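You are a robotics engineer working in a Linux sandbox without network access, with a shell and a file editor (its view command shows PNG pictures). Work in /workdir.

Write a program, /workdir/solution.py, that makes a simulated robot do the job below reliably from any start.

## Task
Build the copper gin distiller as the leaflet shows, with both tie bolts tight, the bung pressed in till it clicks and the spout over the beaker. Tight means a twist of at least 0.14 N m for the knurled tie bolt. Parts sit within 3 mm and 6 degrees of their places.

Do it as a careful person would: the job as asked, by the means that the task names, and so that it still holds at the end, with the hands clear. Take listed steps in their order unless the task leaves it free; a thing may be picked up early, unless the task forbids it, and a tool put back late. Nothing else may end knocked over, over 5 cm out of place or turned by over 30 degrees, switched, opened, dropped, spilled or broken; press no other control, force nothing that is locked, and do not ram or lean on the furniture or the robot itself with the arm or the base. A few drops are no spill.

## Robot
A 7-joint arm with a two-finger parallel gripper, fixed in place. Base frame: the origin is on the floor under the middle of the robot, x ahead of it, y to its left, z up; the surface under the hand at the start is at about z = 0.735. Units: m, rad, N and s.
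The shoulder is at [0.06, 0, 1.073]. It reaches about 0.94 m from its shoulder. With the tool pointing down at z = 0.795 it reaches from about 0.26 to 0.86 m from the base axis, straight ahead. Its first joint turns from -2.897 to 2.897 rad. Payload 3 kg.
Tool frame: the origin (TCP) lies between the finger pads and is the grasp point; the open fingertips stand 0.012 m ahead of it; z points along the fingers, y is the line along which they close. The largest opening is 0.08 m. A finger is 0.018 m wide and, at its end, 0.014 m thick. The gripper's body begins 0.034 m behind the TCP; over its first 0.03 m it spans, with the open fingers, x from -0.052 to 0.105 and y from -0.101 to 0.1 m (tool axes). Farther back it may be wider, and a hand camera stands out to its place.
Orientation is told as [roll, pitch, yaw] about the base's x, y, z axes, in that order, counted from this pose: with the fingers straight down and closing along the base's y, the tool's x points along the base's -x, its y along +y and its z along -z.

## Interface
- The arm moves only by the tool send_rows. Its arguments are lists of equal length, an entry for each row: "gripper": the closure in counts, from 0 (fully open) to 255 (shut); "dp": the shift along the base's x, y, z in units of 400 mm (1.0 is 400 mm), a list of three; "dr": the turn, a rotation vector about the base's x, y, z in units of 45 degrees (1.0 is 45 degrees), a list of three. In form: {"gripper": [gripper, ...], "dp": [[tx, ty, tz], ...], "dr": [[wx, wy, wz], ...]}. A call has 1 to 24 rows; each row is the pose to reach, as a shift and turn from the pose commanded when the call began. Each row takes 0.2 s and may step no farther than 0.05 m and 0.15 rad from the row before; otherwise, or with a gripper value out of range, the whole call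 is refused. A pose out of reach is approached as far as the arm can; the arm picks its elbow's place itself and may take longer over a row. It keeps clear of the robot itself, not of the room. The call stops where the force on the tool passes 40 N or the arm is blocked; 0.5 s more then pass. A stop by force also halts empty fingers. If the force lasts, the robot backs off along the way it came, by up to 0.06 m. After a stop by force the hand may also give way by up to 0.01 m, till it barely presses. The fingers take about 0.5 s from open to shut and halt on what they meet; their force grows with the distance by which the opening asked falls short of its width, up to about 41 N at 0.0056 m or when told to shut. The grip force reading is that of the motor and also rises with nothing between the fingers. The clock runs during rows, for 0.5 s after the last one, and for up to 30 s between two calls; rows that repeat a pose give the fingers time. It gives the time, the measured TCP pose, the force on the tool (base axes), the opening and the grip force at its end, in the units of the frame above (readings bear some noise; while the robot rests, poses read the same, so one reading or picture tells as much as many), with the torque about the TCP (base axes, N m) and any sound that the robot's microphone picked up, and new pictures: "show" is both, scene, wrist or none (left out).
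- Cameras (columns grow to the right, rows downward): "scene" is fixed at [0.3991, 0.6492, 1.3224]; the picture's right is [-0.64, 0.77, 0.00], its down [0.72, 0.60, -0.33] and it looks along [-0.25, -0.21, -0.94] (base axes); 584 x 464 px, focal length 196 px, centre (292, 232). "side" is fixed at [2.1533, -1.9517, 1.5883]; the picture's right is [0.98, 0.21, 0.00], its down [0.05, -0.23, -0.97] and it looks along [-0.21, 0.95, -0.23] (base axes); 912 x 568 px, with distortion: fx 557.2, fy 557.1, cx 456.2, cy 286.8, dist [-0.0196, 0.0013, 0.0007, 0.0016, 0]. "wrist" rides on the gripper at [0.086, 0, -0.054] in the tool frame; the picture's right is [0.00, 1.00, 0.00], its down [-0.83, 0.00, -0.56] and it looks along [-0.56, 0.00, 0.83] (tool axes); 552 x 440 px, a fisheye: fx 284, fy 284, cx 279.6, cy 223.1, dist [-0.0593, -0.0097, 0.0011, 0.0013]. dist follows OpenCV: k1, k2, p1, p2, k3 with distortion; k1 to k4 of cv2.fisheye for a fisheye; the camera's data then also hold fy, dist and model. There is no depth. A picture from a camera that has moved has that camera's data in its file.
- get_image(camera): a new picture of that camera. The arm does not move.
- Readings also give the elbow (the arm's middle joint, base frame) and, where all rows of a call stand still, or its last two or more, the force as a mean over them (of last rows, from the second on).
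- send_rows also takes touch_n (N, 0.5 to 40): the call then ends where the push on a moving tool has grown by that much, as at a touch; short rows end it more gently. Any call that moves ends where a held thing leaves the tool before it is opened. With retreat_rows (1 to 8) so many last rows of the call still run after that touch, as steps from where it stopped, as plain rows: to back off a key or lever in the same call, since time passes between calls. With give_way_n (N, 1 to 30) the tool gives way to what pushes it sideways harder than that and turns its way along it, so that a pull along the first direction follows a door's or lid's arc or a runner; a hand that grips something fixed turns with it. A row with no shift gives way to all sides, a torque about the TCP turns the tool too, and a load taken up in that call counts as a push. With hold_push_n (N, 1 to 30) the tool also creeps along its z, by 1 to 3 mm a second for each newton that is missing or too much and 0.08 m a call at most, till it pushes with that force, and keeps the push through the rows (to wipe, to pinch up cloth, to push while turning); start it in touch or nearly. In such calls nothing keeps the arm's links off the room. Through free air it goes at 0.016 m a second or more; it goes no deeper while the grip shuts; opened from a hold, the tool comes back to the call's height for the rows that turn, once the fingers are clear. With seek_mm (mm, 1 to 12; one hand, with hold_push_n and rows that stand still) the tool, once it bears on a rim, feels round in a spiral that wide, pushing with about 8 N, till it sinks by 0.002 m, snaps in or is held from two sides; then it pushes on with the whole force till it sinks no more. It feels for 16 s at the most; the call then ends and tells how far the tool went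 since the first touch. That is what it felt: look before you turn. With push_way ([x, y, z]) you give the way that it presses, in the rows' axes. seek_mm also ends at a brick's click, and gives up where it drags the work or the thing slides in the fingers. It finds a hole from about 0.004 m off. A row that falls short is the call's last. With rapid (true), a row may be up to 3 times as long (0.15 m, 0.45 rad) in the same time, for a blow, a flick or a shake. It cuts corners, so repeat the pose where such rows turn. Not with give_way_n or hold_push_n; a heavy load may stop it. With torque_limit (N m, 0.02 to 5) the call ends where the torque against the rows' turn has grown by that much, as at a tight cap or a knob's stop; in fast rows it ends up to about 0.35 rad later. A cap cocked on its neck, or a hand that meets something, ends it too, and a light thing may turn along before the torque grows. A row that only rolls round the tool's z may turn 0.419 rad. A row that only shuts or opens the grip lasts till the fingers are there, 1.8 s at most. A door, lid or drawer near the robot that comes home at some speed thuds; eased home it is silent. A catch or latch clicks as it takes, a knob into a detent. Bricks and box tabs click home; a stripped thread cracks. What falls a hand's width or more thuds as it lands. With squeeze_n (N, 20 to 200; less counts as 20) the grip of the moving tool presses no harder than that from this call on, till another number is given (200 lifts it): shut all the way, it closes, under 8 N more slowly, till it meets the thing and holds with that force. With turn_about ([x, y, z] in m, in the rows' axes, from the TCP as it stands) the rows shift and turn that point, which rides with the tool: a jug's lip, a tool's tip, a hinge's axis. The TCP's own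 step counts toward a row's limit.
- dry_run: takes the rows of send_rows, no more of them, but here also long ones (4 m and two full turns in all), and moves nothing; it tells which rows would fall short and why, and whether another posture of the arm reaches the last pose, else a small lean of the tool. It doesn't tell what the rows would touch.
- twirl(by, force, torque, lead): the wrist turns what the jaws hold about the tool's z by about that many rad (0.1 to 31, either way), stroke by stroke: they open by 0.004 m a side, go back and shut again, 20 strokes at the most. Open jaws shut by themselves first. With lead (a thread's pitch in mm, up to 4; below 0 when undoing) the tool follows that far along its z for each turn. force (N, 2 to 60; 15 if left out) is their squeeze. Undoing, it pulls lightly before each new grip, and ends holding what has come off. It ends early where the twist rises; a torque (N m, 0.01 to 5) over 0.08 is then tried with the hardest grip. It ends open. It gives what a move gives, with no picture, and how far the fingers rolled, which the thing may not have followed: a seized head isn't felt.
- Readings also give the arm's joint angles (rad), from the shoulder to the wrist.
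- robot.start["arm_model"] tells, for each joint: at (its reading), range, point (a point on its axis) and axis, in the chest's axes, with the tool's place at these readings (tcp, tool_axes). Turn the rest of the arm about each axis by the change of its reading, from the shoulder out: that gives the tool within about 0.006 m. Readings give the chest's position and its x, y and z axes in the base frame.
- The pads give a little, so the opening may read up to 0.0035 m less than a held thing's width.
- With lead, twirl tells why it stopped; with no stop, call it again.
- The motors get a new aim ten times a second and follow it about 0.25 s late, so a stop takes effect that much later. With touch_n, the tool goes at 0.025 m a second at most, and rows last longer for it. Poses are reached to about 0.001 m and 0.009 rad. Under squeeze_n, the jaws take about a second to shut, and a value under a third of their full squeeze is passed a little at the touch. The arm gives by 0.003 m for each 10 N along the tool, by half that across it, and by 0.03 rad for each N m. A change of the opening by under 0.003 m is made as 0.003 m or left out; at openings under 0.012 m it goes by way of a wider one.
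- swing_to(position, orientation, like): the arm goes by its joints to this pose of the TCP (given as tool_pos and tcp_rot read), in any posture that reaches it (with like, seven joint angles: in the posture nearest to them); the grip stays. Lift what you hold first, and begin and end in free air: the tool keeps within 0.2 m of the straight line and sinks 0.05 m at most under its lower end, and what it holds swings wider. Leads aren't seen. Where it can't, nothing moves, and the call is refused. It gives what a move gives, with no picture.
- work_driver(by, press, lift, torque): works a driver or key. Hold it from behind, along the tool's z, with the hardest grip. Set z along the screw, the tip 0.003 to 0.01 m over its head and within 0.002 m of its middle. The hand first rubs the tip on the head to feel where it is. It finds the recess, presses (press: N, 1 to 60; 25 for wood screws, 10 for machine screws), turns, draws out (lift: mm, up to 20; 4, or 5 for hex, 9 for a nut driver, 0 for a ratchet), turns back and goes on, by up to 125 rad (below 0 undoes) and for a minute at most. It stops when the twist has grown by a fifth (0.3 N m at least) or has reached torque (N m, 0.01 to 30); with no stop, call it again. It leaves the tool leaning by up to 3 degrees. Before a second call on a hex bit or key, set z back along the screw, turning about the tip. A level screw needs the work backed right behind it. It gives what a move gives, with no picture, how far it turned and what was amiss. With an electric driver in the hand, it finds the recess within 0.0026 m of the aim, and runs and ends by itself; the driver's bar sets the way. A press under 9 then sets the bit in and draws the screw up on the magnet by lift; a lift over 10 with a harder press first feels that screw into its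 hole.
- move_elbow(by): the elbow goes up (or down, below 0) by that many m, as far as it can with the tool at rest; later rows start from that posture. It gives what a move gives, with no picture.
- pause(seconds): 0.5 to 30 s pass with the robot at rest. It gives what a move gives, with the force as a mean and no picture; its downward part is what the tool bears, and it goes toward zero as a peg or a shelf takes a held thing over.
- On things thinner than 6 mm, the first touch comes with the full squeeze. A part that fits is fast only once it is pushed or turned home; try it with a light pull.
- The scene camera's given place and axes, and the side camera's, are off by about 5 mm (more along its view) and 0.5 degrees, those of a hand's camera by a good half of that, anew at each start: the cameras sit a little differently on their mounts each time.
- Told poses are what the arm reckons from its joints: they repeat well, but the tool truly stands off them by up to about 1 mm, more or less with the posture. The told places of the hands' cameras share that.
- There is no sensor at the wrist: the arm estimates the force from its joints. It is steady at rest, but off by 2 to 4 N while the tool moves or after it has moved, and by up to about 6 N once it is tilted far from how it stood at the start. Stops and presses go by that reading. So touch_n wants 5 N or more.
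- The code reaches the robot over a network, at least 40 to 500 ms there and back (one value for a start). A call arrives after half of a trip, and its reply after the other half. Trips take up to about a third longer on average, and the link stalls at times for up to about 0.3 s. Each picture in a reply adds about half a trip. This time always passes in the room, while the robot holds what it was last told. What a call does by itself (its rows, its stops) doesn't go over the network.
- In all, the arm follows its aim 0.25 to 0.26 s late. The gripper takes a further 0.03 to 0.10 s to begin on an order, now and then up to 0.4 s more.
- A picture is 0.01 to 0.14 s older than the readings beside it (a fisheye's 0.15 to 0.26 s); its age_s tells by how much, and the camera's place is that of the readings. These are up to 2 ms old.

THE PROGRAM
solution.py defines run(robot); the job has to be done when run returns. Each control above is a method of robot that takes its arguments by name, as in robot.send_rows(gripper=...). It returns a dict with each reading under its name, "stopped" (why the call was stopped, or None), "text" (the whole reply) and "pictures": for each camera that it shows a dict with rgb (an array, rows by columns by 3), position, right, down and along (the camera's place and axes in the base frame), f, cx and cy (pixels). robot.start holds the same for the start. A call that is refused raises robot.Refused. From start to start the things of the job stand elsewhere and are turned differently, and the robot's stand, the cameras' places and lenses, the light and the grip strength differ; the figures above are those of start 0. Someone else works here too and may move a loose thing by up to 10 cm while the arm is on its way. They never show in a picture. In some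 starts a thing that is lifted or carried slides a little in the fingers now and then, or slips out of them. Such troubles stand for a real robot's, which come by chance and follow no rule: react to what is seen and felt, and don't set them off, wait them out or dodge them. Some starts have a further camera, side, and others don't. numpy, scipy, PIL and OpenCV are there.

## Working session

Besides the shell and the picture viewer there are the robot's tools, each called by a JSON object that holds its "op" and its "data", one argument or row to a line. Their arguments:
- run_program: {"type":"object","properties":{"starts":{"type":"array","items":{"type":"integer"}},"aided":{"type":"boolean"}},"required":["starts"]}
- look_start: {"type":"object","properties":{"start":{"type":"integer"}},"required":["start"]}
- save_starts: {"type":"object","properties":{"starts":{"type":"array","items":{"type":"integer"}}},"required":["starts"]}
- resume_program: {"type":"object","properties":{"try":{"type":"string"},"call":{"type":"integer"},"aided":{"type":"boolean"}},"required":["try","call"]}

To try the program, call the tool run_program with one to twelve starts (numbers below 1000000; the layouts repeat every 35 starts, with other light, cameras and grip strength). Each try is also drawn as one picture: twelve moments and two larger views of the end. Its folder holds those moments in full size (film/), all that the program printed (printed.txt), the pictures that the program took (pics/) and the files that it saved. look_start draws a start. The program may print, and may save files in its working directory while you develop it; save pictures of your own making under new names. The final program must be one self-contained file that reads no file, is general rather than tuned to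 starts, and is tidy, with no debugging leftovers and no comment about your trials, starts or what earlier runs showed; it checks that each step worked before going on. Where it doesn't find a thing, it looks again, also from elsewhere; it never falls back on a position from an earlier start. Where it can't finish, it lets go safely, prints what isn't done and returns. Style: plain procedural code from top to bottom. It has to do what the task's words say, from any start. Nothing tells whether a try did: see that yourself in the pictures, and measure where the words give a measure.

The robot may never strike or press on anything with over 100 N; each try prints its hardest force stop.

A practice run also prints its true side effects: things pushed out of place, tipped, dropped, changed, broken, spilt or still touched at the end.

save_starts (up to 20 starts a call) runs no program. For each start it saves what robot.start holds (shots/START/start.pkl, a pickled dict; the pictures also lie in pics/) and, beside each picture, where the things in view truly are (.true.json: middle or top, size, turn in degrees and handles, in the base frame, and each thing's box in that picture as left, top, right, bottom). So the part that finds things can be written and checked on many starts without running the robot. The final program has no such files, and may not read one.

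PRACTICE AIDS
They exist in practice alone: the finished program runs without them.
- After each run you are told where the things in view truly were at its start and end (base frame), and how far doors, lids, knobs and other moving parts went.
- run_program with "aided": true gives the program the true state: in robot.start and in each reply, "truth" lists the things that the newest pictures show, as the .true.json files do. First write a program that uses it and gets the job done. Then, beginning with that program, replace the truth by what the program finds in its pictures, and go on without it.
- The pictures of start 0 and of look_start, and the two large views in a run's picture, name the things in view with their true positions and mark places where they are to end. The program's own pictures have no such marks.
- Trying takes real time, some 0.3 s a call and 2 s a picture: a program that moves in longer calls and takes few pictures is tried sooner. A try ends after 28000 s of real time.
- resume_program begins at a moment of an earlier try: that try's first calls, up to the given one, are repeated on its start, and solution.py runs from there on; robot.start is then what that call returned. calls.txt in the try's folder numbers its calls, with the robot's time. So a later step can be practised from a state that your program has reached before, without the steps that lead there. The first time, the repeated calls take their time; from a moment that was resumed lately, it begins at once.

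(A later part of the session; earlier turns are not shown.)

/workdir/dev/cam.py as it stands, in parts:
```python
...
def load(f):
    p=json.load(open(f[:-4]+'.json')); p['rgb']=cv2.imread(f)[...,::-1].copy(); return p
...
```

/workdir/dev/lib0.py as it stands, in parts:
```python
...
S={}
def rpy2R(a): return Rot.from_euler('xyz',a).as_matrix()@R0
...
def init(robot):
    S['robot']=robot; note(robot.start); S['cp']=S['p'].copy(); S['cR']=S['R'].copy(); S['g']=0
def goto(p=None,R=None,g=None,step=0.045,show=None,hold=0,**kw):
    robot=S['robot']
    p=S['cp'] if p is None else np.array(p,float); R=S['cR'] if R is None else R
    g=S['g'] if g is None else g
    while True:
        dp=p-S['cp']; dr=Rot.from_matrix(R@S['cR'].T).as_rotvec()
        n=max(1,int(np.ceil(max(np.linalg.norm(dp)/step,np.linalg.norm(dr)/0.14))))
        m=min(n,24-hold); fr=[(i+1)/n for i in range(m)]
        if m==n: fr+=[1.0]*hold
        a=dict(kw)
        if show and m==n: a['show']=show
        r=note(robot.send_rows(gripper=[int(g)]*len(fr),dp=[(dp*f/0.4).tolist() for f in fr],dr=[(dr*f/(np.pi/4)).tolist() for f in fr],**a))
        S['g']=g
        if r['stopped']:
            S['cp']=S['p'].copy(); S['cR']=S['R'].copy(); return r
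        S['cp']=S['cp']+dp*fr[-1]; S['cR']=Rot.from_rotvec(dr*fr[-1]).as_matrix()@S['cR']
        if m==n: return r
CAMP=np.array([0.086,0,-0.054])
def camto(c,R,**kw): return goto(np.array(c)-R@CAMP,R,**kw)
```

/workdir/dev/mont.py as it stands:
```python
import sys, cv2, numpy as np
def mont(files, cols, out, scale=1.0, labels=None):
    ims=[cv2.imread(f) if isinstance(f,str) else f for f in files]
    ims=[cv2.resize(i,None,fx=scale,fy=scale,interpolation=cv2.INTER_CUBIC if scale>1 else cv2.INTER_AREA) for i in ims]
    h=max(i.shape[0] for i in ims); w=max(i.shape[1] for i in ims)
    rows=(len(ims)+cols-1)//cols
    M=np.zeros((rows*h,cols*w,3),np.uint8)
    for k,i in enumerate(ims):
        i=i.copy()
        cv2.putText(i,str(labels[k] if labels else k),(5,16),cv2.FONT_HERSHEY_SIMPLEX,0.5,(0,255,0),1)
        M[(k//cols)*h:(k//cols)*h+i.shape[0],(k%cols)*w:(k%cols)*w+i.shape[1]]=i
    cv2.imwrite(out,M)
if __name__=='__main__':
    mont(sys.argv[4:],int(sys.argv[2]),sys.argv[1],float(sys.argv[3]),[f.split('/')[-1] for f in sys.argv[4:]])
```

View /workdir/dev/m1.png

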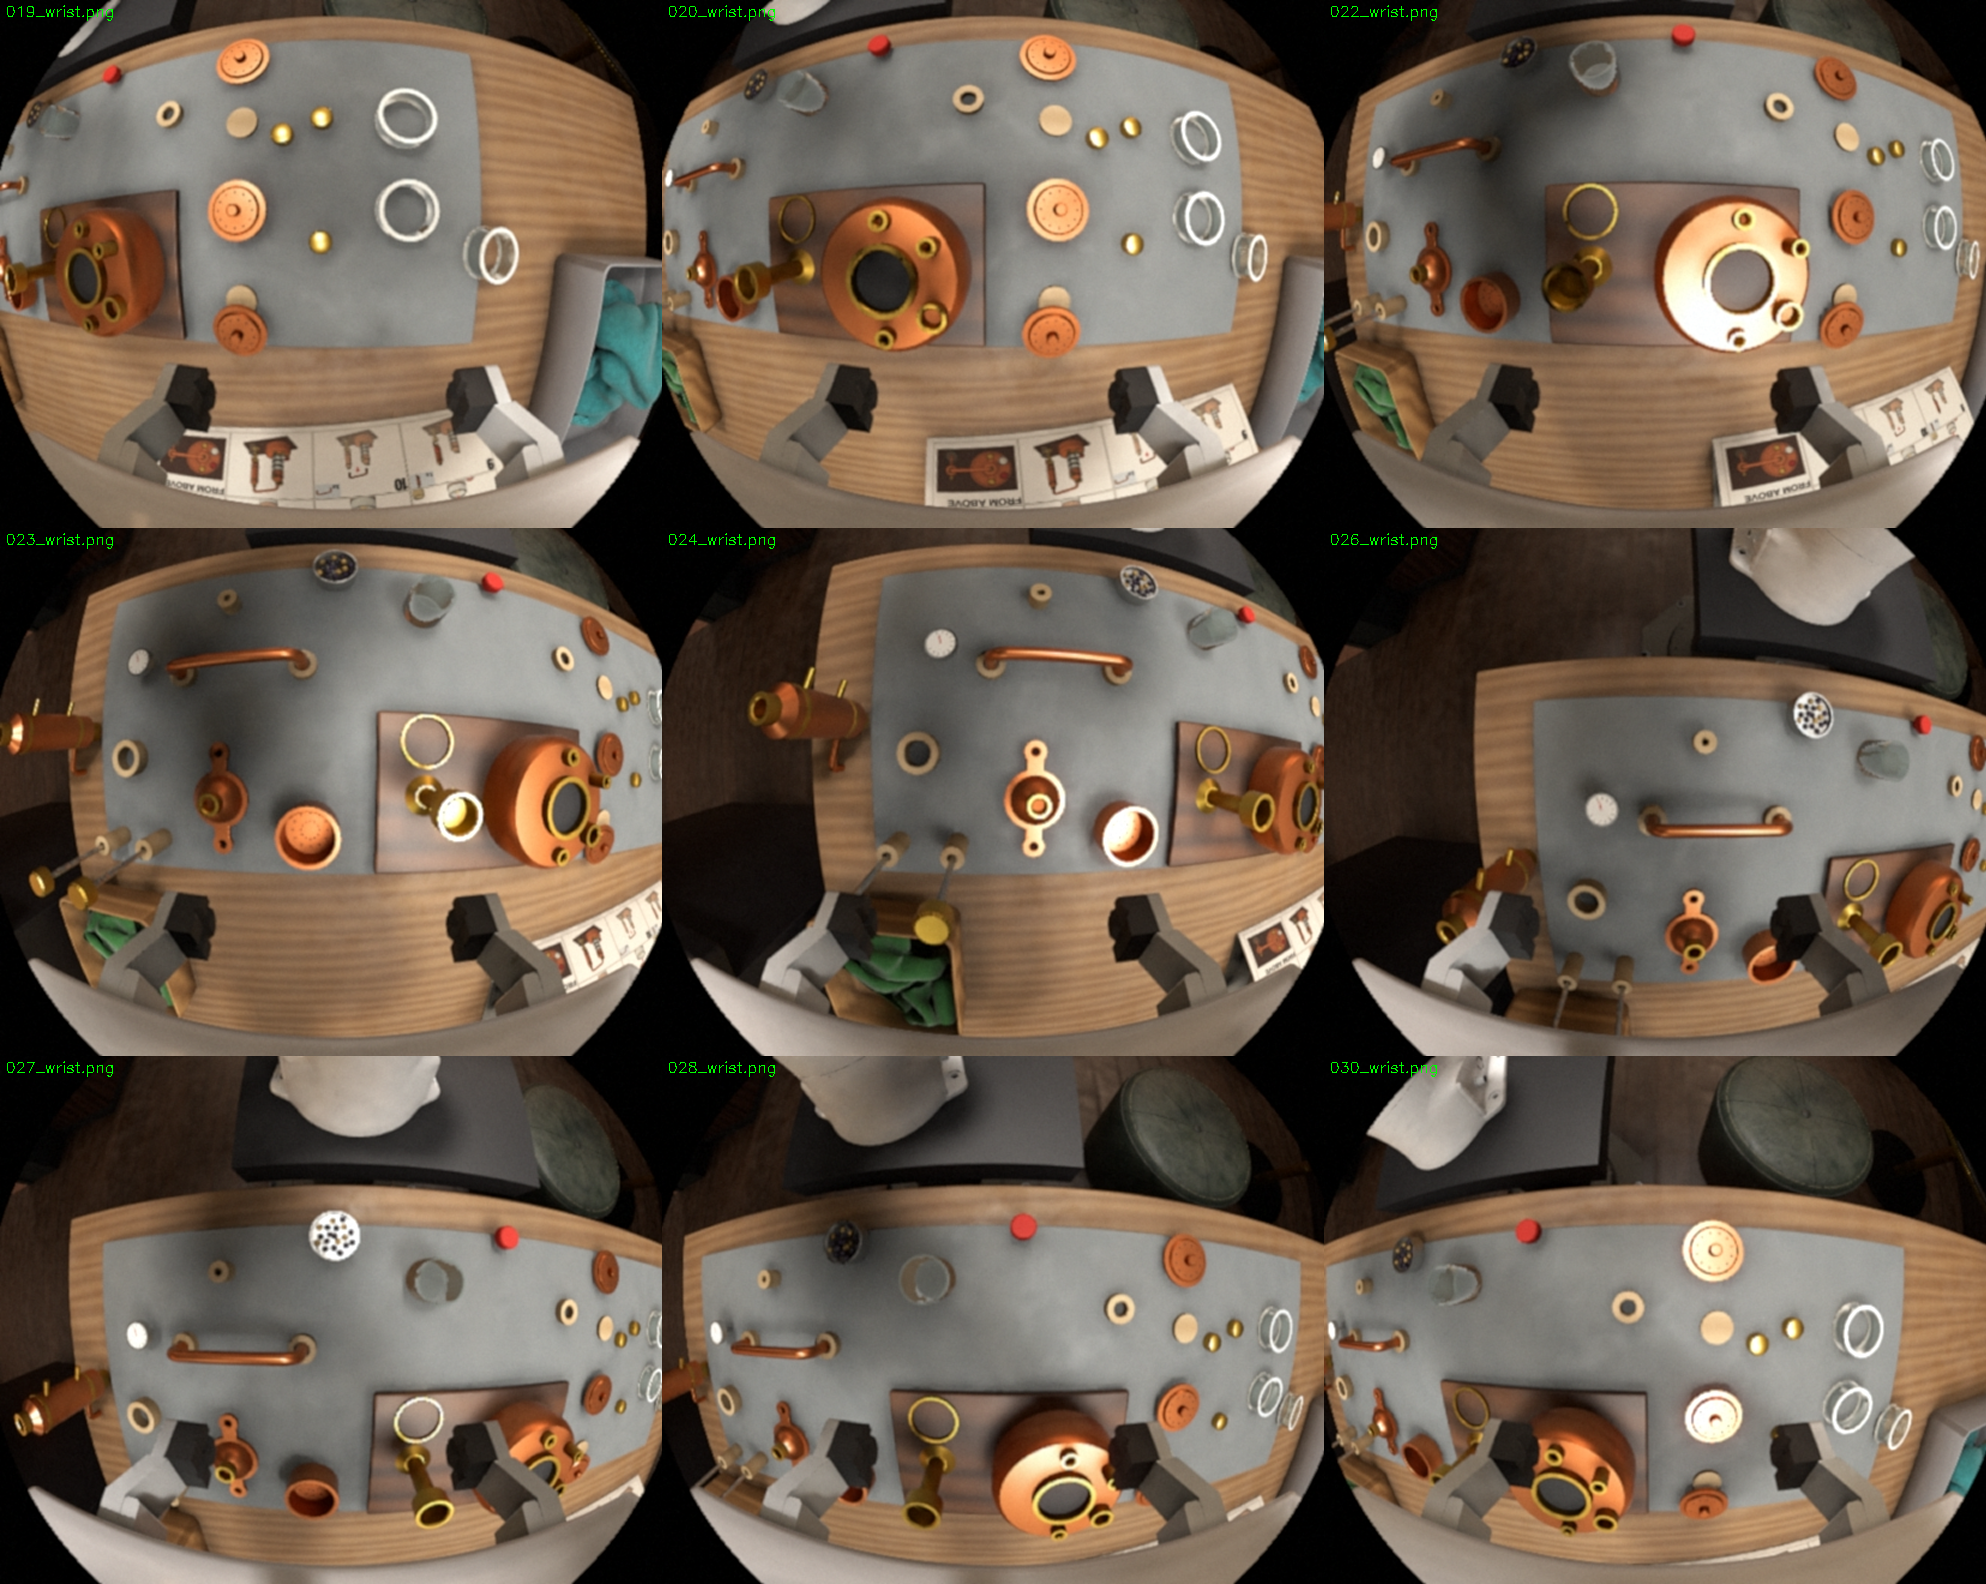

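```bash
cd /workdir/dev; cat > lay.py <<'E'
import json,glob,numpy as np
def truth(i):
    seen={}
    for f in sorted(glob.glob(f'/workdir/shots/{i}/pics/*.true.json')):
        for t in json.load(open(f))['things']:
            seen[(t['name'],tuple(t.get('centre',[])))]=t
    return [seen[k] for k in sorted(seen)]
def frame(T):
    p=[t for t in T if 'swan' in t['name']][0]
    a=np.radians(p['yaw']); R=np.array([[np.cos(a),-np.sin(a)],[np.sin(a),np.cos(a)]])
    return np.array(p['centre'][:2]),R,p['yaw']
if __name__=='__main__':
    import collections,cv2
    A=collections.defaultdict(list)
    for i in range(35):
        T=truth(i); o,R,y=frame(T)
        rr=[np.hypot(*t['centre'][:2]) for t in T]
        print(i,len(T),o,y,'robot in mat',(R.T@(-o)).round(3),'rmin/max',round(min(rr),3),round(max(rr),3),[ (t['name'][:10],t['tilt']) for t in T if t['tilt']>0])
        for t in T: A[t['name']].append((i,*(R.T@(np.array(t['centre'][:2])-o)),t['centre'][2],t['tilt'],(t['yaw']-y+180)%360-180))
    im=np.full((900,1900,3),255,np.uint8)
    cols=[(255,0,0),(0,128,0),(0,0,255),(200,200,0),(200,0,200),(0,160,200),(0,0,0),(128,128,128),(0,80,128),(128,0,80)]
    for k,(n,v) in enumerate(A.items()):
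        cv2.putText(im,n,(10,20+20*k),0,0.6,cols[k],2)
        for e in v:
            c=(int(1400+e[1]*1600),int(550-e[2]*1600)); cv2.circle(im,c,5,cols[k],-1 if e[4]==0 else 1); cv2.putText(im,str(e[0]),(c[0]+5,c[1]),0,0.35,cols[k],1)
    cv2.imwrite('m1.png',im)
    for n in ('condenser','dial thermometer','distiller head','swan neck pipe'):
        print(n,[(e[0],round(e[3],3),e[4],int(e[5])) for e in A[n]])
E
python3 lay.py
```

```text
0 16 [0.469 0.165] -45.0 robot in mat [-0.215 -0.448] rmin/max 0.357 0.77 [('bubble cap', 27), ('bubble pla', 20), ('bubble pla', 17)]
1 16 [0.504 0.2  ] -45.0 robot in mat [-0.215 -0.498] rmin/max 0.399 0.804 []
2 16 [0.469 0.165] -45.0 robot in mat [-0.215 -0.448] rmin/max 0.345 0.732 [('bubble pla', 20), ('bubble pla', 12), ('bubble pla', 4), ('sight glas', 14)]
3 16 [ 0.448 -0.065] -90.0 robot in mat [-0.065 -0.448] rmin/max 0.442 0.846 [('bubble pla', 19), ('sight glas', 17)]
4 16 [ 0.348 -0.115] -90.0 robot in mat [-0.115 -0.348] rmin/max 0.243 0.745 [('bubble pla', 12), ('sight glas', 17)]
5 16 [0.575 0.2  ] -45.0 robot in mat [-0.265 -0.548] rmin/max 0.439 0.856 [('bubble pla', 17), ('bubble pla', 17), ('receiving ', 19), ('sight glas', 18)]
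6 16 [ 0.448 -0.115] -90.0 robot in mat [-0.115 -0.448] rmin/max 0.409 0.809 []
7 16 [ 0.271 -0.363] -135.0 robot in mat [-0.065 -0.448] rmin/max 0.39 0.852 [('bubble pla', 12)]
8 16 [ 0.348 -0.115] -90.0 robot in mat [-0.115 -0.348] rmin/max 0.312 0.747 [('bubble pla', 11), ('bubble pla', 11)]
9 16 [ 0.398 -0.115] -90.0 robot in mat [-0.115 -0.398] rmin/max 0.351 0.789 [('bubble pla', 12)]
10 16 [ 0.548 -0.115] -90.0 robot in mat [-0.115 -0.548] rmin/max 0.515 0.886 [('bubble cap', 29), ('bubble pla', 18), ('bubble pla', 12)]
11 16 [0.504 0.2  ] -45.0 robot in mat [-0.215 -0.498] rmin/max 0.45 0.79 [('bubble pla', 11), ('bubble pla', 21)]
12 16 [ 0.448 -0.115] -90.0 robot in mat [-0.115 -0.448] rmin/max 0.399 0.776 [('bubble pla', 13)]
13 16 [ 0.398 -0.215] -90.0 robot in mat [-0.215 -0.398] rmin/max 0.346 0.695 [('bubble pla', 17), ('sight glas', 13)]
14 16 [0.504 0.2  ] -45.0 robot in mat [-0.215 -0.498] rmin/max 0.429 0.768 []
15 16 [0.504 0.2  ] -45.0 robot in mat [-0.215 -0.498] rmin/max 0.42 0.812 []
16 16 [ 0.348 -0.115] -90.0 robot in mat [-0.115 -0.348] rmin/max 0.289 0.703 [('bubble pla', 21)]
17 16 [0.504 0.2  ] -45.0 robot in mat [-0.215 -0.498] rmin/max 0.438 0.767 [('bubble pla', 22)]
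18 16 [ 0.398 -0.165] -90.0 robot in mat [-0.165 -0.398] rmin/max 0.334 0.741 [('bubble pla', 20), ('bubble pla', 11)]
19 16 [0.504 0.2  ] -45.0 robot in mat [-0.215 -0.498] rmin/max 0.433 0.804 [('bubble pla', 10), ('bubble pla', 19)]
20 16 [0.469 0.165] -45.0 robot in mat [-0.215 -0.448] rmin/max 0.367 0.683 []
21 16 [ 0.2   -0.363] -135.0 robot in mat [-0.115 -0.398] rmin/max 0.323 0.833 [('bubble cap', 180), ('bubble pla', 12)]
22 16 [ 0.498 -0.065] -90.0 robot in mat [-0.065 -0.498] rmin/max 0.429 0.855 []
23 16 [ 0.448 -0.065] -90.0 robot in mat [-0.065 -0.448] rmin/max 0.384 0.776 []
24 16 [ 0.348 -0.115] -90.0 robot in mat [-0.115 -0.348] rmin/max 0.269 0.763 [('bubble pla', 17)]
25 16 [0.434 0.271] -45.0 robot in mat [-0.115 -0.499] rmin/max 0.402 0.823 [('bubble pla', 14)]
26 16 [ 0.448 -0.165] -90.0 robot in mat [-0.165 -0.448] rmin/max 0.378 0.77 [('bubble pla', 16)]
27 16 [ 0.398 -0.115] -90.0 robot in mat [-0.115 -0.398] rmin/max 0.318 0.708 [('bubble pla', 14)]
28 16 [ 0.448 -0.165] -90.0 robot in mat [-0.165 -0.448] rmin/max 0.353 0.812 [('bubble cap', 34), ('bubble pla', 22)]
29 16 [0.469 0.235] -45.0 robot in mat [-0.165 -0.498] rmin/max 0.431 0.794 [('bubble pla', 17), ('bubble pla', 21)]
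30 16 [0.469 0.165] -45.0 robot in mat [-0.215 -0.448] rmin/max 0.407 0.74 [('bubble pla', 17)]
31 16 [ 0.498 -0.065] -90.0 robot in mat [-0.065 -0.498] rmin/max 0.41 0.863 [('bubble pla', 12)]
32 16 [ 0.448 -0.115] -90.0 robot in mat [-0.115 -0.448] rmin/max 0.315 0.791 [('receiving ', 20)]
33 16 [0.54  0.235] -45.0 robot in mat [-0.216 -0.548] rmin/max 0.449 0.85 [('sight glas', 18)]
34 16 [0.469 0.165] -45.0 robot in mat [-0.215 -0.448] rmin/max 0.376 0.742 [('bubble pla', 12)]
condenser [(0, 0.822, 0, 7), (1, 0.831, 0, -40), (2, 0.831, 0, -167), (3, 0.831, 0, -60), (4, 0.822, 0, 159), (5, 0.831, 0, 138), (6, 0.831, 0, 23), (7, 0.831, 0, -110), (8, 0.831, 0, -26), (9, 0.831, 0, 101), (10, 0.831, 0, 174), (11, 0.831, 0, -92), (12, 0.822, 0, 133), (13, 0.831, 0, 91), (14, 0.831, 0, -72), (15, 0.831, 0, -51), (16, 0.831, 0, -169), (17, 0.831, 0, -107), (18, 0.831, 0, 93), (19, 0.831, 0, 29), (20, 0.831, 0, 164), (21, 0.831, 0, 16), (22, 0.822, 0, 62), (23, 0.822, 0, 35), (24, 0.822, 0, -176), (25, 0.831, 0, 93), (26, 0.831, 0, -175), (27, 0.822, 0, 60), (28, 0.831, 0, -139), (29, 0.831, 0, 144), (30, 0.831, 0, -69), (31, 0.831, 0, -35), (32, 0.831, 0, 54), (33, 0.831, 0, -165), (34, 0.822, 0, 167)]
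dial thermometer [(0, 0.762, 0, -180), (1, 0.753, 0, 150), (2, 0.762, 0, 9), (3, 0.753, 0, 150), (4, 0.762, 0, 70), (5, 0.762, 0, 51), (6, 0.762, 0, -164), (7, 0.753, 0, -54), (8, 0.753, 0, -81), (9, 0.753, 0, 31), (10, 0.762, 0, 74), (11, 0.762, 0, 134), (12, 0.762, 0, -153), (13, 0.762, 0, -30), (14, 0.762, 0, -11), (15, 0.762, 0, -37), (16, 0.762, 0, -60), (17, 0.762, 0, 107), (18, 0.762, 0, -17), (19, 0.762, 0, 77), (20, 0.762, 0, 28), (21, 0.762, 0, -32), (22, 0.762, 0, -77), (23, 0.762, 0, -31), (24, 0.762, 0, 135), (25, 0.762, 0, -97), (26, 0.762, 0, -13), (27, 0.762, 0, 109), (28, 0.753, 0, 133), (29, 0.753, 0, 24), (30, 0.762, 0, -88), (31, 0.753, 0, 84), (32, 0.762, 0, 92), (33, 0.762, 0, -32), (34, 0.762, 0, -88)]
distiller head [(0, 0.766, 0, 0), (1, 0.766, 0, -100), (2, 0.766, 0, 0), (3, 0.766, 0, -79), (4, 0.766, 0, 0), (5, 0.757, 0, -5), (6, 0.766, 0, 103), (7, 0.766, 0, -172), (8, 0.766, 0, 156), (9, 0.766, 0, 161), (10, 0.766, 0, 0), (11, 0.766, 0, 0), (12, 0.766, 0, 0), (13, 0.766, 0, 0), (14, 0.766, 0, 9), (15, 0.766, 0, -172), (16, 0.757, 0, 167), (17, 0.766, 0, 0), (18, 0.766, 0, 0), (19, 0.766, 0, 162), (20, 0.766, 0, 0), (21, 0.757, 0, 158), (22, 0.766, 0, 0), (23, 0.766, 0, -51), (24, 0.766, 0, 85), (25, 0.766, 0, 0), (26, 0.757, 0, -7), (27, 0.766, 0, -175), (28, 0.766, 0, -92), (29, 0.766, 0, 0), (30, 0.766, 0, 0), (31, 0.766, 0, 44), (32, 0.766, 0, 101), (33, 0.766, 0, 0), (34, 0.766, 0, 178)]
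swan neck pipe [(0, 0.773, 0, 0), (1, 0.773, 0, 0), (2, 0.773, 0, 0), (3, 0.773, 0, 0), (4, 0.773, 0, 0), (5, 0.773, 0, 0), (6, 0.773, 0, 0), (7, 0.773, 0, 0), (8, 0.773, 0, 0), (9, 0.773, 0, 0), (10, 0.773, 0, 0), (11, 0.773, 0, 0), (12, 0.773, 0, 0), (13, 0.773, 0, 0), (14, 0.773, 0, 0), (15, 0.773, 0, 0), (16, 0.773, 0, 0), (17, 0.773, 0, 0), (18, 0.773, 0, 0), (19, 0.773, 0, 0), (20, 0.773, 0, 0), (21, 0.773, 0, 0), (22, 0.773, 0, 0), (23, 0.773, 0, 0), (24, 0.773, 0, 0), (25, 0.773, 0, 0), (26, 0.773, 0, 0), (27, 0.773, 0, 0), (28, 0.773, 0, 0), (29, 0.773, 0, 0), (30, 0.773, 0, 0), (31, 0.773, 0, 0), (32, 0.773, 0, 0), (33, 0.773, 0, 0), (34, 0.773, 0, 0)]
```

View /workdir/dev/m1.png

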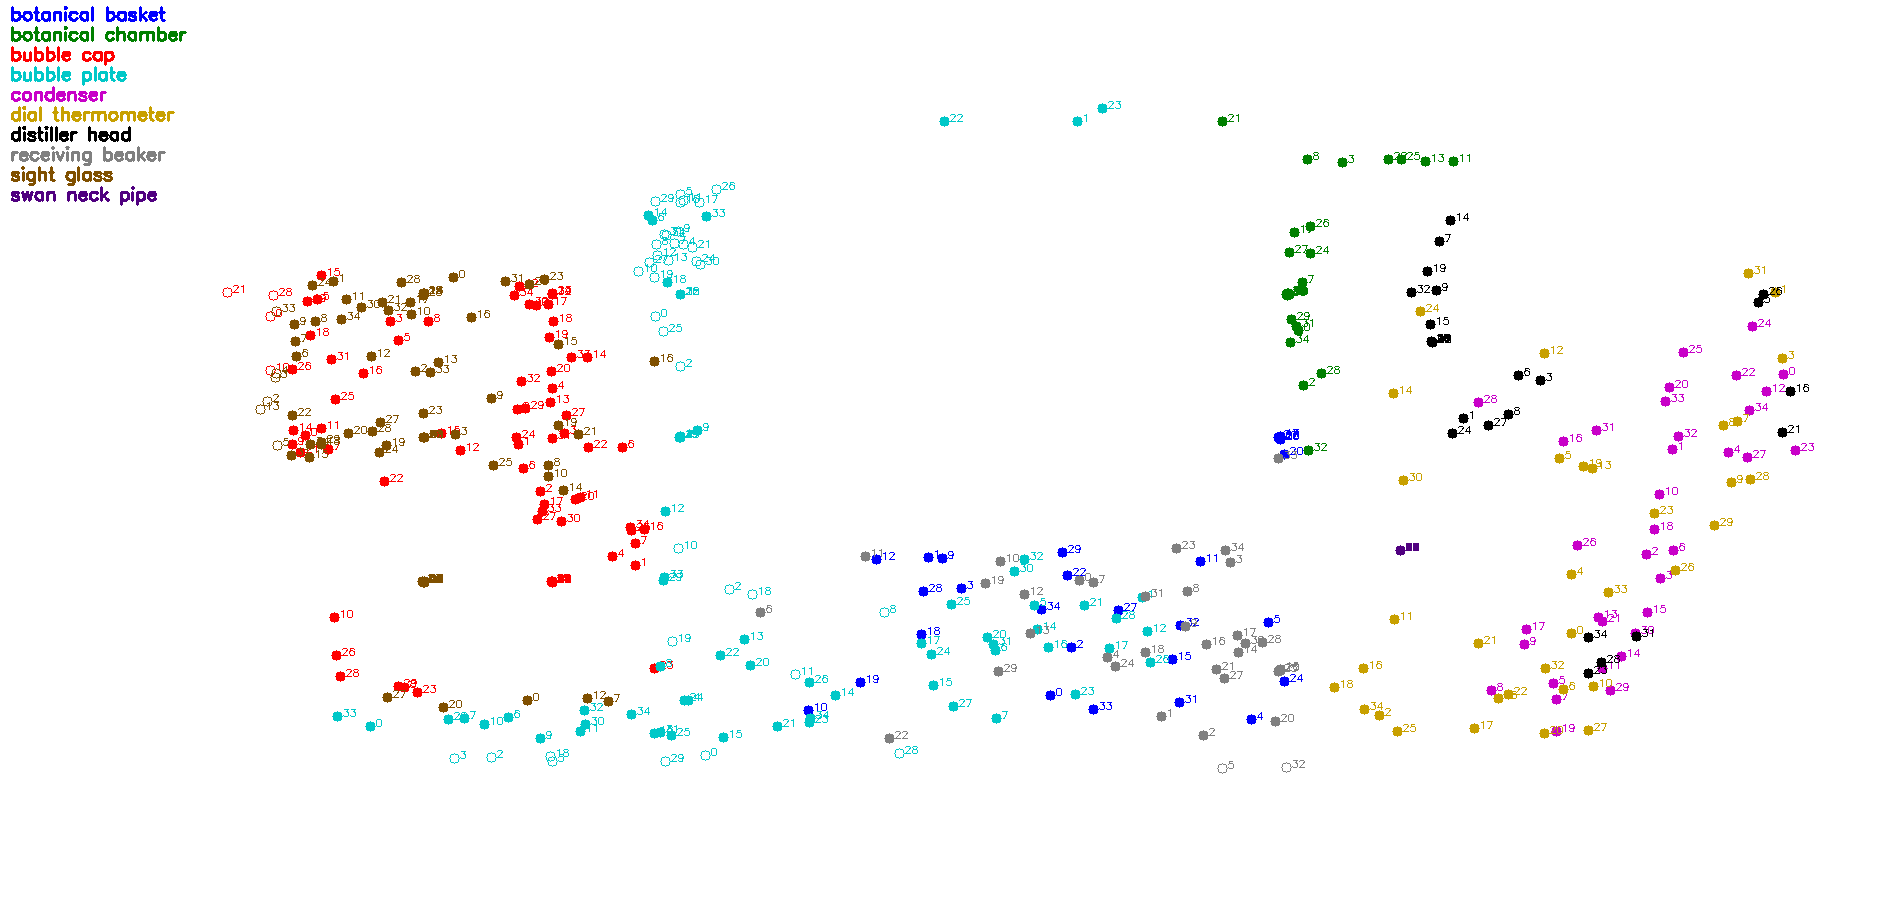

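```bash
cd /workdir/dev; python3 -c "import torch" 2>&1 | tail -1; python3 -c "import sklearn" 2>&1 | tail -1; python3 -c "import numba" 2>&1 | tail -1; python3 -c "import matplotlib" 2>&1 | tail -1; which gcc g++; python3 --version
python3 - <<'E'
import re
s=open('lib0.py').read()
s=s.replace("""    while True:
        dp=p-S['cp']""","""    while True:
        if np.linalg.norm(S['cp']-S['p'])>0.004: S['cp']=S['p'].copy(); S['cR']=S['R'].copy()
        dp=p-S['cp']""")
s+='''
CAMD=np.array([-0.564,0,0.826])
def aim(t,d,yaw,pitch,roll=0,**kw):
    R=rpy2R([roll,pitch,yaw]); return camto(np.array(t)-d*(R@CAMD),R,**kw)
'''
open('lib0.py','w').write(s)
E
cat > ex2.py <<'E'
def run(robot):
    init(robot)
    def up(z=1.0): goto([S['p'][0],S['p'][1],max(z,S['p'][2])])
    def shot(name,t,d,yaw,pitch):
        R=rpy2R([0,pitch,yaw]); p=np.array(t)-d*(R@CAMD)-R@CAMP
        up(); goto([p[0],p[1],max(1.0,p[2])],R)
        r=goto(p,R,show='wrist',hold=2); print(name,r['tool_pos'],p.round(3),r['stopped'],np.round(r['joint angles'],2))
    B=[0.475,0.19,0.83]
    shot('boiler',B,0.17,0,0); shot('boiler',B,0.17,0,0.55); shot('boiler',B,0.17,1.3,0); shot('boiler',B,0.17,-1.5,-0.3)
    P=[0.47,0.065,0.83]
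    shot('post',P,0.19,0,0); shot('post',[0.47,0.065,0.86],0.15,0,0.55); shot('post',P,0.2,1.3,-0.1)
    shot('plate',[0.418,0.335,0.76],0.14,0,0); shot('plate',[0.418,0.335,0.76],0.15,-1.3,-0.3)
    shot('glass',[0.418,0.495,0.76],0.14,0,0); shot('glass',[0.328,0.495,0.76],0.15,0,-0.35)
    shot('cap',[0.328,0.415,0.75],0.13,0,-0.3)
    shot('plate',[0.254,0.33,0.755],0.14,0.5,-0.3)
    shot('bung',[0.24,0.155,0.76],0.14,1.0,-0.2)
    shot('beaker',[0.281,0.068,0.77],0.16,0.8,-0.1)
    shot('basket',[0.242,-0.022,0.76],0.14,1.4,0.3)
    shot('chamber',[0.508,-0.045,0.77],0.16,0,0.2)
    shot('head',[0.478,-0.135,0.77],0.16,0,0)
    shot('pipe',[0.348,-0.115,0.78],0.17,0,-0.2)
    shot('thermo',[0.333,-0.222,0.765],0.14,0,-0.2)
    shot('cond',[0.409,-0.32,0.84],0.26,-1.2,-0.2)
    shot('cond',[0.409,-0.32,0.91],0.16,-0.6,0.3)
    shot('bolts',[0.52,-0.22,0.86],0.24,0,-0.25)
    shot('bolts',[0.52,-0.22,0.93],0.14,0,0)
    up(1.05)
    print(robot.dry_run(gripper=[0,0],dp=[[0.5,0,0],[1.2,0,0]],dr=[[0,0,0],[0,0,0]]))
    r=goto([0.95,0,1.05]); print(r['text'], r['stopped'])
E
cat lib0.py ex2.py > ../solution.py
```

```text
ModuleNotFoundError: No module named 'torch'
ModuleNotFoundError: No module named 'sklearn'
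ModuleNotFoundError: No module named 'numba'
ModuleNotFoundError: No module named 'matplotlib'
Python 3.13.15
which: no gcc in (/usr/local/sbin:/usr/local/bin:/usr/sbin:/usr/bin:/sbin:/bin)
which: no g++ in (/usr/local/sbin:/usr/local/bin:/usr/sbin:/usr/bin:/sbin:/bin)
```

{"op": "run_program", "data": {
  "starts": [4]
}}

```text
start 4: the program ran to its end; ended at 137 s after 75 calls; force stops 0; side effects: none; picture: runs/005_start4/film.png
truly, at the start (base frame, m): bubble plate middle [0.539, 0.333, 0.76], turned 22.0 degrees; bubble cap middle [0.344, 0.377, 0.752], turned 160.0 degrees; sight glass middle [0.458, 0.587, 0.756], turned -33.0 degrees; bubble plate middle [0.418, 0.335, 0.763], turned -90.0 degrees; bubble cap middle [0.449, 0.415, 0.752], turned -111.0 degrees; sight glass middle [0.418, 0.495, 0.758], turned -90.0 degrees; bubble plate middle [0.254, 0.33, 0.756], turned 14.0 degrees; bubble cap middle [0.328, 0.415, 0.752], turned -90.0 degrees; sight glass middle [0.328, 0.495, 0.758], turned -90.0 degrees; botanical chamber middle [0.508, -0.045, 0.764], turned -90.0 degrees; botanical basket middle [0.242, -0.022, 0.757], turned 115.0 degrees; distiller head middle [0.478, -0.135, 0.766], turned -90.0 degrees; condenser middle [0.409, -0.32, 0.822], turned 69.0 degrees; swan neck pipe middle [0.348, -0.115, 0.773], turned -90.0 degrees; dial thermometer middle [0.333, -0.222, 0.762], turned -20.0 degrees; receiving beaker middle [0.281, 0.068, 0.771], turned -158.0 degrees
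truly, at the end (base frame, m): bubble plate middle [0.539, 0.333, 0.76], turned 22.0 degrees; bubble cap middle [0.344, 0.377, 0.752], turned 160.0 degrees; sight glass middle [0.458, 0.587, 0.756], turned -33.0 degrees; bubble plate middle [0.418, 0.335, 0.763], turned -90.0 degrees; bubble cap middle [0.449, 0.415, 0.752], turned -111.0 degrees; sight glass middle [0.418, 0.495, 0.758], turned -90.0 degrees; bubble plate middle [0.254, 0.33, 0.756], turned 14.0 degrees; bubble cap middle [0.328, 0.415, 0.752], turned -90.0 degrees; sight glass middle [0.328, 0.495, 0.758], turned -90.0 degrees; botanical chamber middle [0.508, -0.045, 0.764], turned -90.0 degrees; botanical basket middle [0.242, -0.022, 0.757], turned 115.0 degrees; distiller head middle [0.478, -0.135, 0.766], turned -90.0 degrees; condenser middle [0.409, -0.32, 0.822], turned 69.0 degrees; swan neck pipe middle [0.348, -0.115, 0.773], turned -90.0 degrees; dial thermometer middle [0.397, -0.197, 0.762], turned -112.0 degrees; receiving beaker middle [0.281, 0.068, 0.771], turned -158.0 degrees
2]
plate [0.4129, 0.3537, 0.8272] [0.413 0.354 0.827] None [-1.13 -0.84  2.02  2.23  0.72  0.84  1.7 ]
glass [0.4245, 0.4947, 0.822] [0.425 0.495 0.822] None [-1.46 -0.77  2.35  1.92  0.77  0.78  0.45]
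glass [0.305, 0.495, 0.8261] [0.305 0.495 0.826] None [-1.03 -0.66  2.28  2.28  0.44  0.35  0.97]
cap [0.3242, 0.415, 0.8045] [0.324 0.415 0.805] None [-1.24 -0.52  2.4   2.49  0.34  0.16  0.92]
plate [0.2437, 0.3244, 0.816] [0.244 0.324 0.816] None [-1.06 -0.26  2.22  2.92 -0.07 -0.17  0.77]
bung [0.2393, 0.2109, 1.0] [0.237 0.151 0.822] None [ 1.77 -1.57 -0.98  3.03 -1.16  1.48  0.85]
beaker [0.2505, 0.1724, 0.9983] [0.273 0.059 0.847] None [ 1.67 -1.72 -1.    3.03 -1.12  1.64  0.62]
basket [0.2484, 0.1245, 1.0003] [0.246 0.003 0.817] None [ 1.35 -1.41 -0.78  3.03 -0.79  1.5   0.3 ]
chamber [0.5199, -0.0449, 0.8479] [ 0.519 -0.045  0.847] None [ 1.71 -0.96 -1.8   2.3  -1.07  1.19  0.63]
head [0.4739, -0.1345, 0.8486] [ 0.474 -0.135  0.848] None [ 1.29 -1.03 -1.72  2.5  -1.33  1.06  0.55]
pipe [0.3207, -0.1144, 0.9803] [ 0.321 -0.115  0.863] None [ 0.43 -1.44 -1.07  3.02 -1.13  1.32  0.33]
thermo [0.3279, -0.2222, 0.8262] [ 0.328 -0.222  0.827] None [-0.62  0.04  0.08  2.87  1.06  0.12 -1.58]
cond [0.3761, -0.2347, 0.9855] [ 0.376 -0.235  0.986] None [-1.26 -0.53  0.72  2.78  0.39  0.64  0.31]
cond [0.4242, -0.3307, 0.9857] [ 0.425 -0.331  0.986] None [-1.36  0.13  0.65  2.12 -0.11  1.22 -0.05]
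bolts [0.437, -0.2199, 0.988] [ 0.436 -0.22   0.988] None [-1.13 -0.35  0.6   2.67  0.57  0.62 -0.97]
bolts [0.527, -0.2196, 0.9924] [ 0.527 -0.22   0.992] None [-1.24  0.01  0.8   2.28 -0.    0.86 -0.44]
{'stopped': None, 'text': 'would fall short: row 2 (row 2: the arm is stretched; short by 0.196 m and 0.0 rad; no clear posture reaches the last pose from here)', 'would fall short': 'row 2 (row 2: the arm is stretched; short by 0.196 m and 0.0 rad; no clear posture reaches the last pose from here)', 'pictures': {}}
t: 137.3
tool_pos: [0.8408, -0.0559, 1.0503]
tcp_rot: [0.002, -0.002, 0.003]
ft_force: [0.7, 1.6, -1.5]
torque: [-0.31, 0.04, 0.04]
finger_gap: 0.08
finger_force: 0.1
joint angles: [-0.216, 1.121, 0.602, 0.417, -0.536, 1.667, 0.014]
elbow: [0.377, -0.0219, 1.1488]
out of reach, approached as far as the arm can: row 9 (row 9: the arm is stretched; short by 0.036 m and 0.0 rad)
joints allow a turn about the tool's z of: [2.094, -3.665]
chest position: [-0.0002, -0.0, 1.073]
chest axes: [[1.0, 0.0001, 0.0001], [-0.0001, 1.0, 0.0], [-0.0001, 0.0, 1.0]] None
```

```bash
cd /workdir/dev; head -12 ../runs/005_start4/printed.txt; python3 - <<'E'
import glob,cv2
from mont import mont
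fs=sorted(glob.glob('../runs/005_start4/pics/*_wrist.png'))[1:]
ims=[cv2.imread(f)[60:380,110:450] for f in fs]
L=[f.split('/')[-1][:3] for f in fs]
mont(ims[:6],3,'m1.png',1.9,L[:6])
k=[7,8,9,10,11,12]; mont([ims[i] for i in k],3,'m2.png',1.9,[L[i] for i in k])
k=[16,17,20,21,22,23]; mont([ims[i] for i in k],3,'m3.png',1.9,[L[i] for i in k])
print(L)
E
```

```text
boiler [0.4652, 0.1903, 0.9168] [0.465 0.19  0.916] None [ 0.5  -0.03 -0.06  2.57 -0.    0.61  0.44]
boiler [0.5115, 0.1899, 0.9088] [0.512 0.19  0.909] None [ 0.43  0.35 -0.1   2.    0.21  1.33  0.22]
boiler [0.4723, 0.1806, 0.9165] [0.472 0.18  0.916] None [ 0.46 -0.02 -0.05  2.56 -0.    0.61 -0.88]
boiler [0.4723, 0.2251, 0.9093] [0.473 0.225 0.91 ] None [-1.23 -0.42  1.82  2.39  0.19  0.8   1.93]
post [0.4487, 0.0654, 0.9329] [0.449 0.065 0.933] None [-0.38 -0.26  0.58  2.72  0.23  0.65  0.  ]
post [0.5074, 0.0648, 0.9186] [0.508 0.065 0.919] None [-0.42  0.29  0.55  2.12 -0.07  1.32  0.2 ]
post [0.46, 0.0285, 0.9379] [0.46  0.029 0.938] None [-0.31 -0.24  0.38  2.71  0.31  0.64 -1.49]
plate [0.4247, 0.3354, 0.8214] [0.425 0.335 0.822] None [-1.47 -0.51  2.3   2.36  0.76  0.56  0.22]
plate [0.4129, 0.3537, 0.8272] [0.413 0.354 0.827] None [-1.13 -0.84  2.02  2.23  0.72  0.84  1.7 ]
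glass [0.4245, 0.4947, 0.822] [0.425 0.495 0.822] None [-1.46 -0.77  2.35  1.92  0.77  0.78  0.45]
glass [0.305, 0.495, 0.8261] [0.305 0.495 0.826] None [-1.03 -0.66  2.28  2.28  0.44  0.35  0.97]
cap [0.3242, 0.415, 0.8045] [0.324 0.415 0.805] None [-1.24 -0.52  2.4   2.49  0.34  0.16  0.92]
['003', '007', '011', '015', '019', '022', '026', '030', '034', '038', '042', '046', '050', '054', '058', '062', '066', '070', '074', '077', '081', '085', '089', '092']
```

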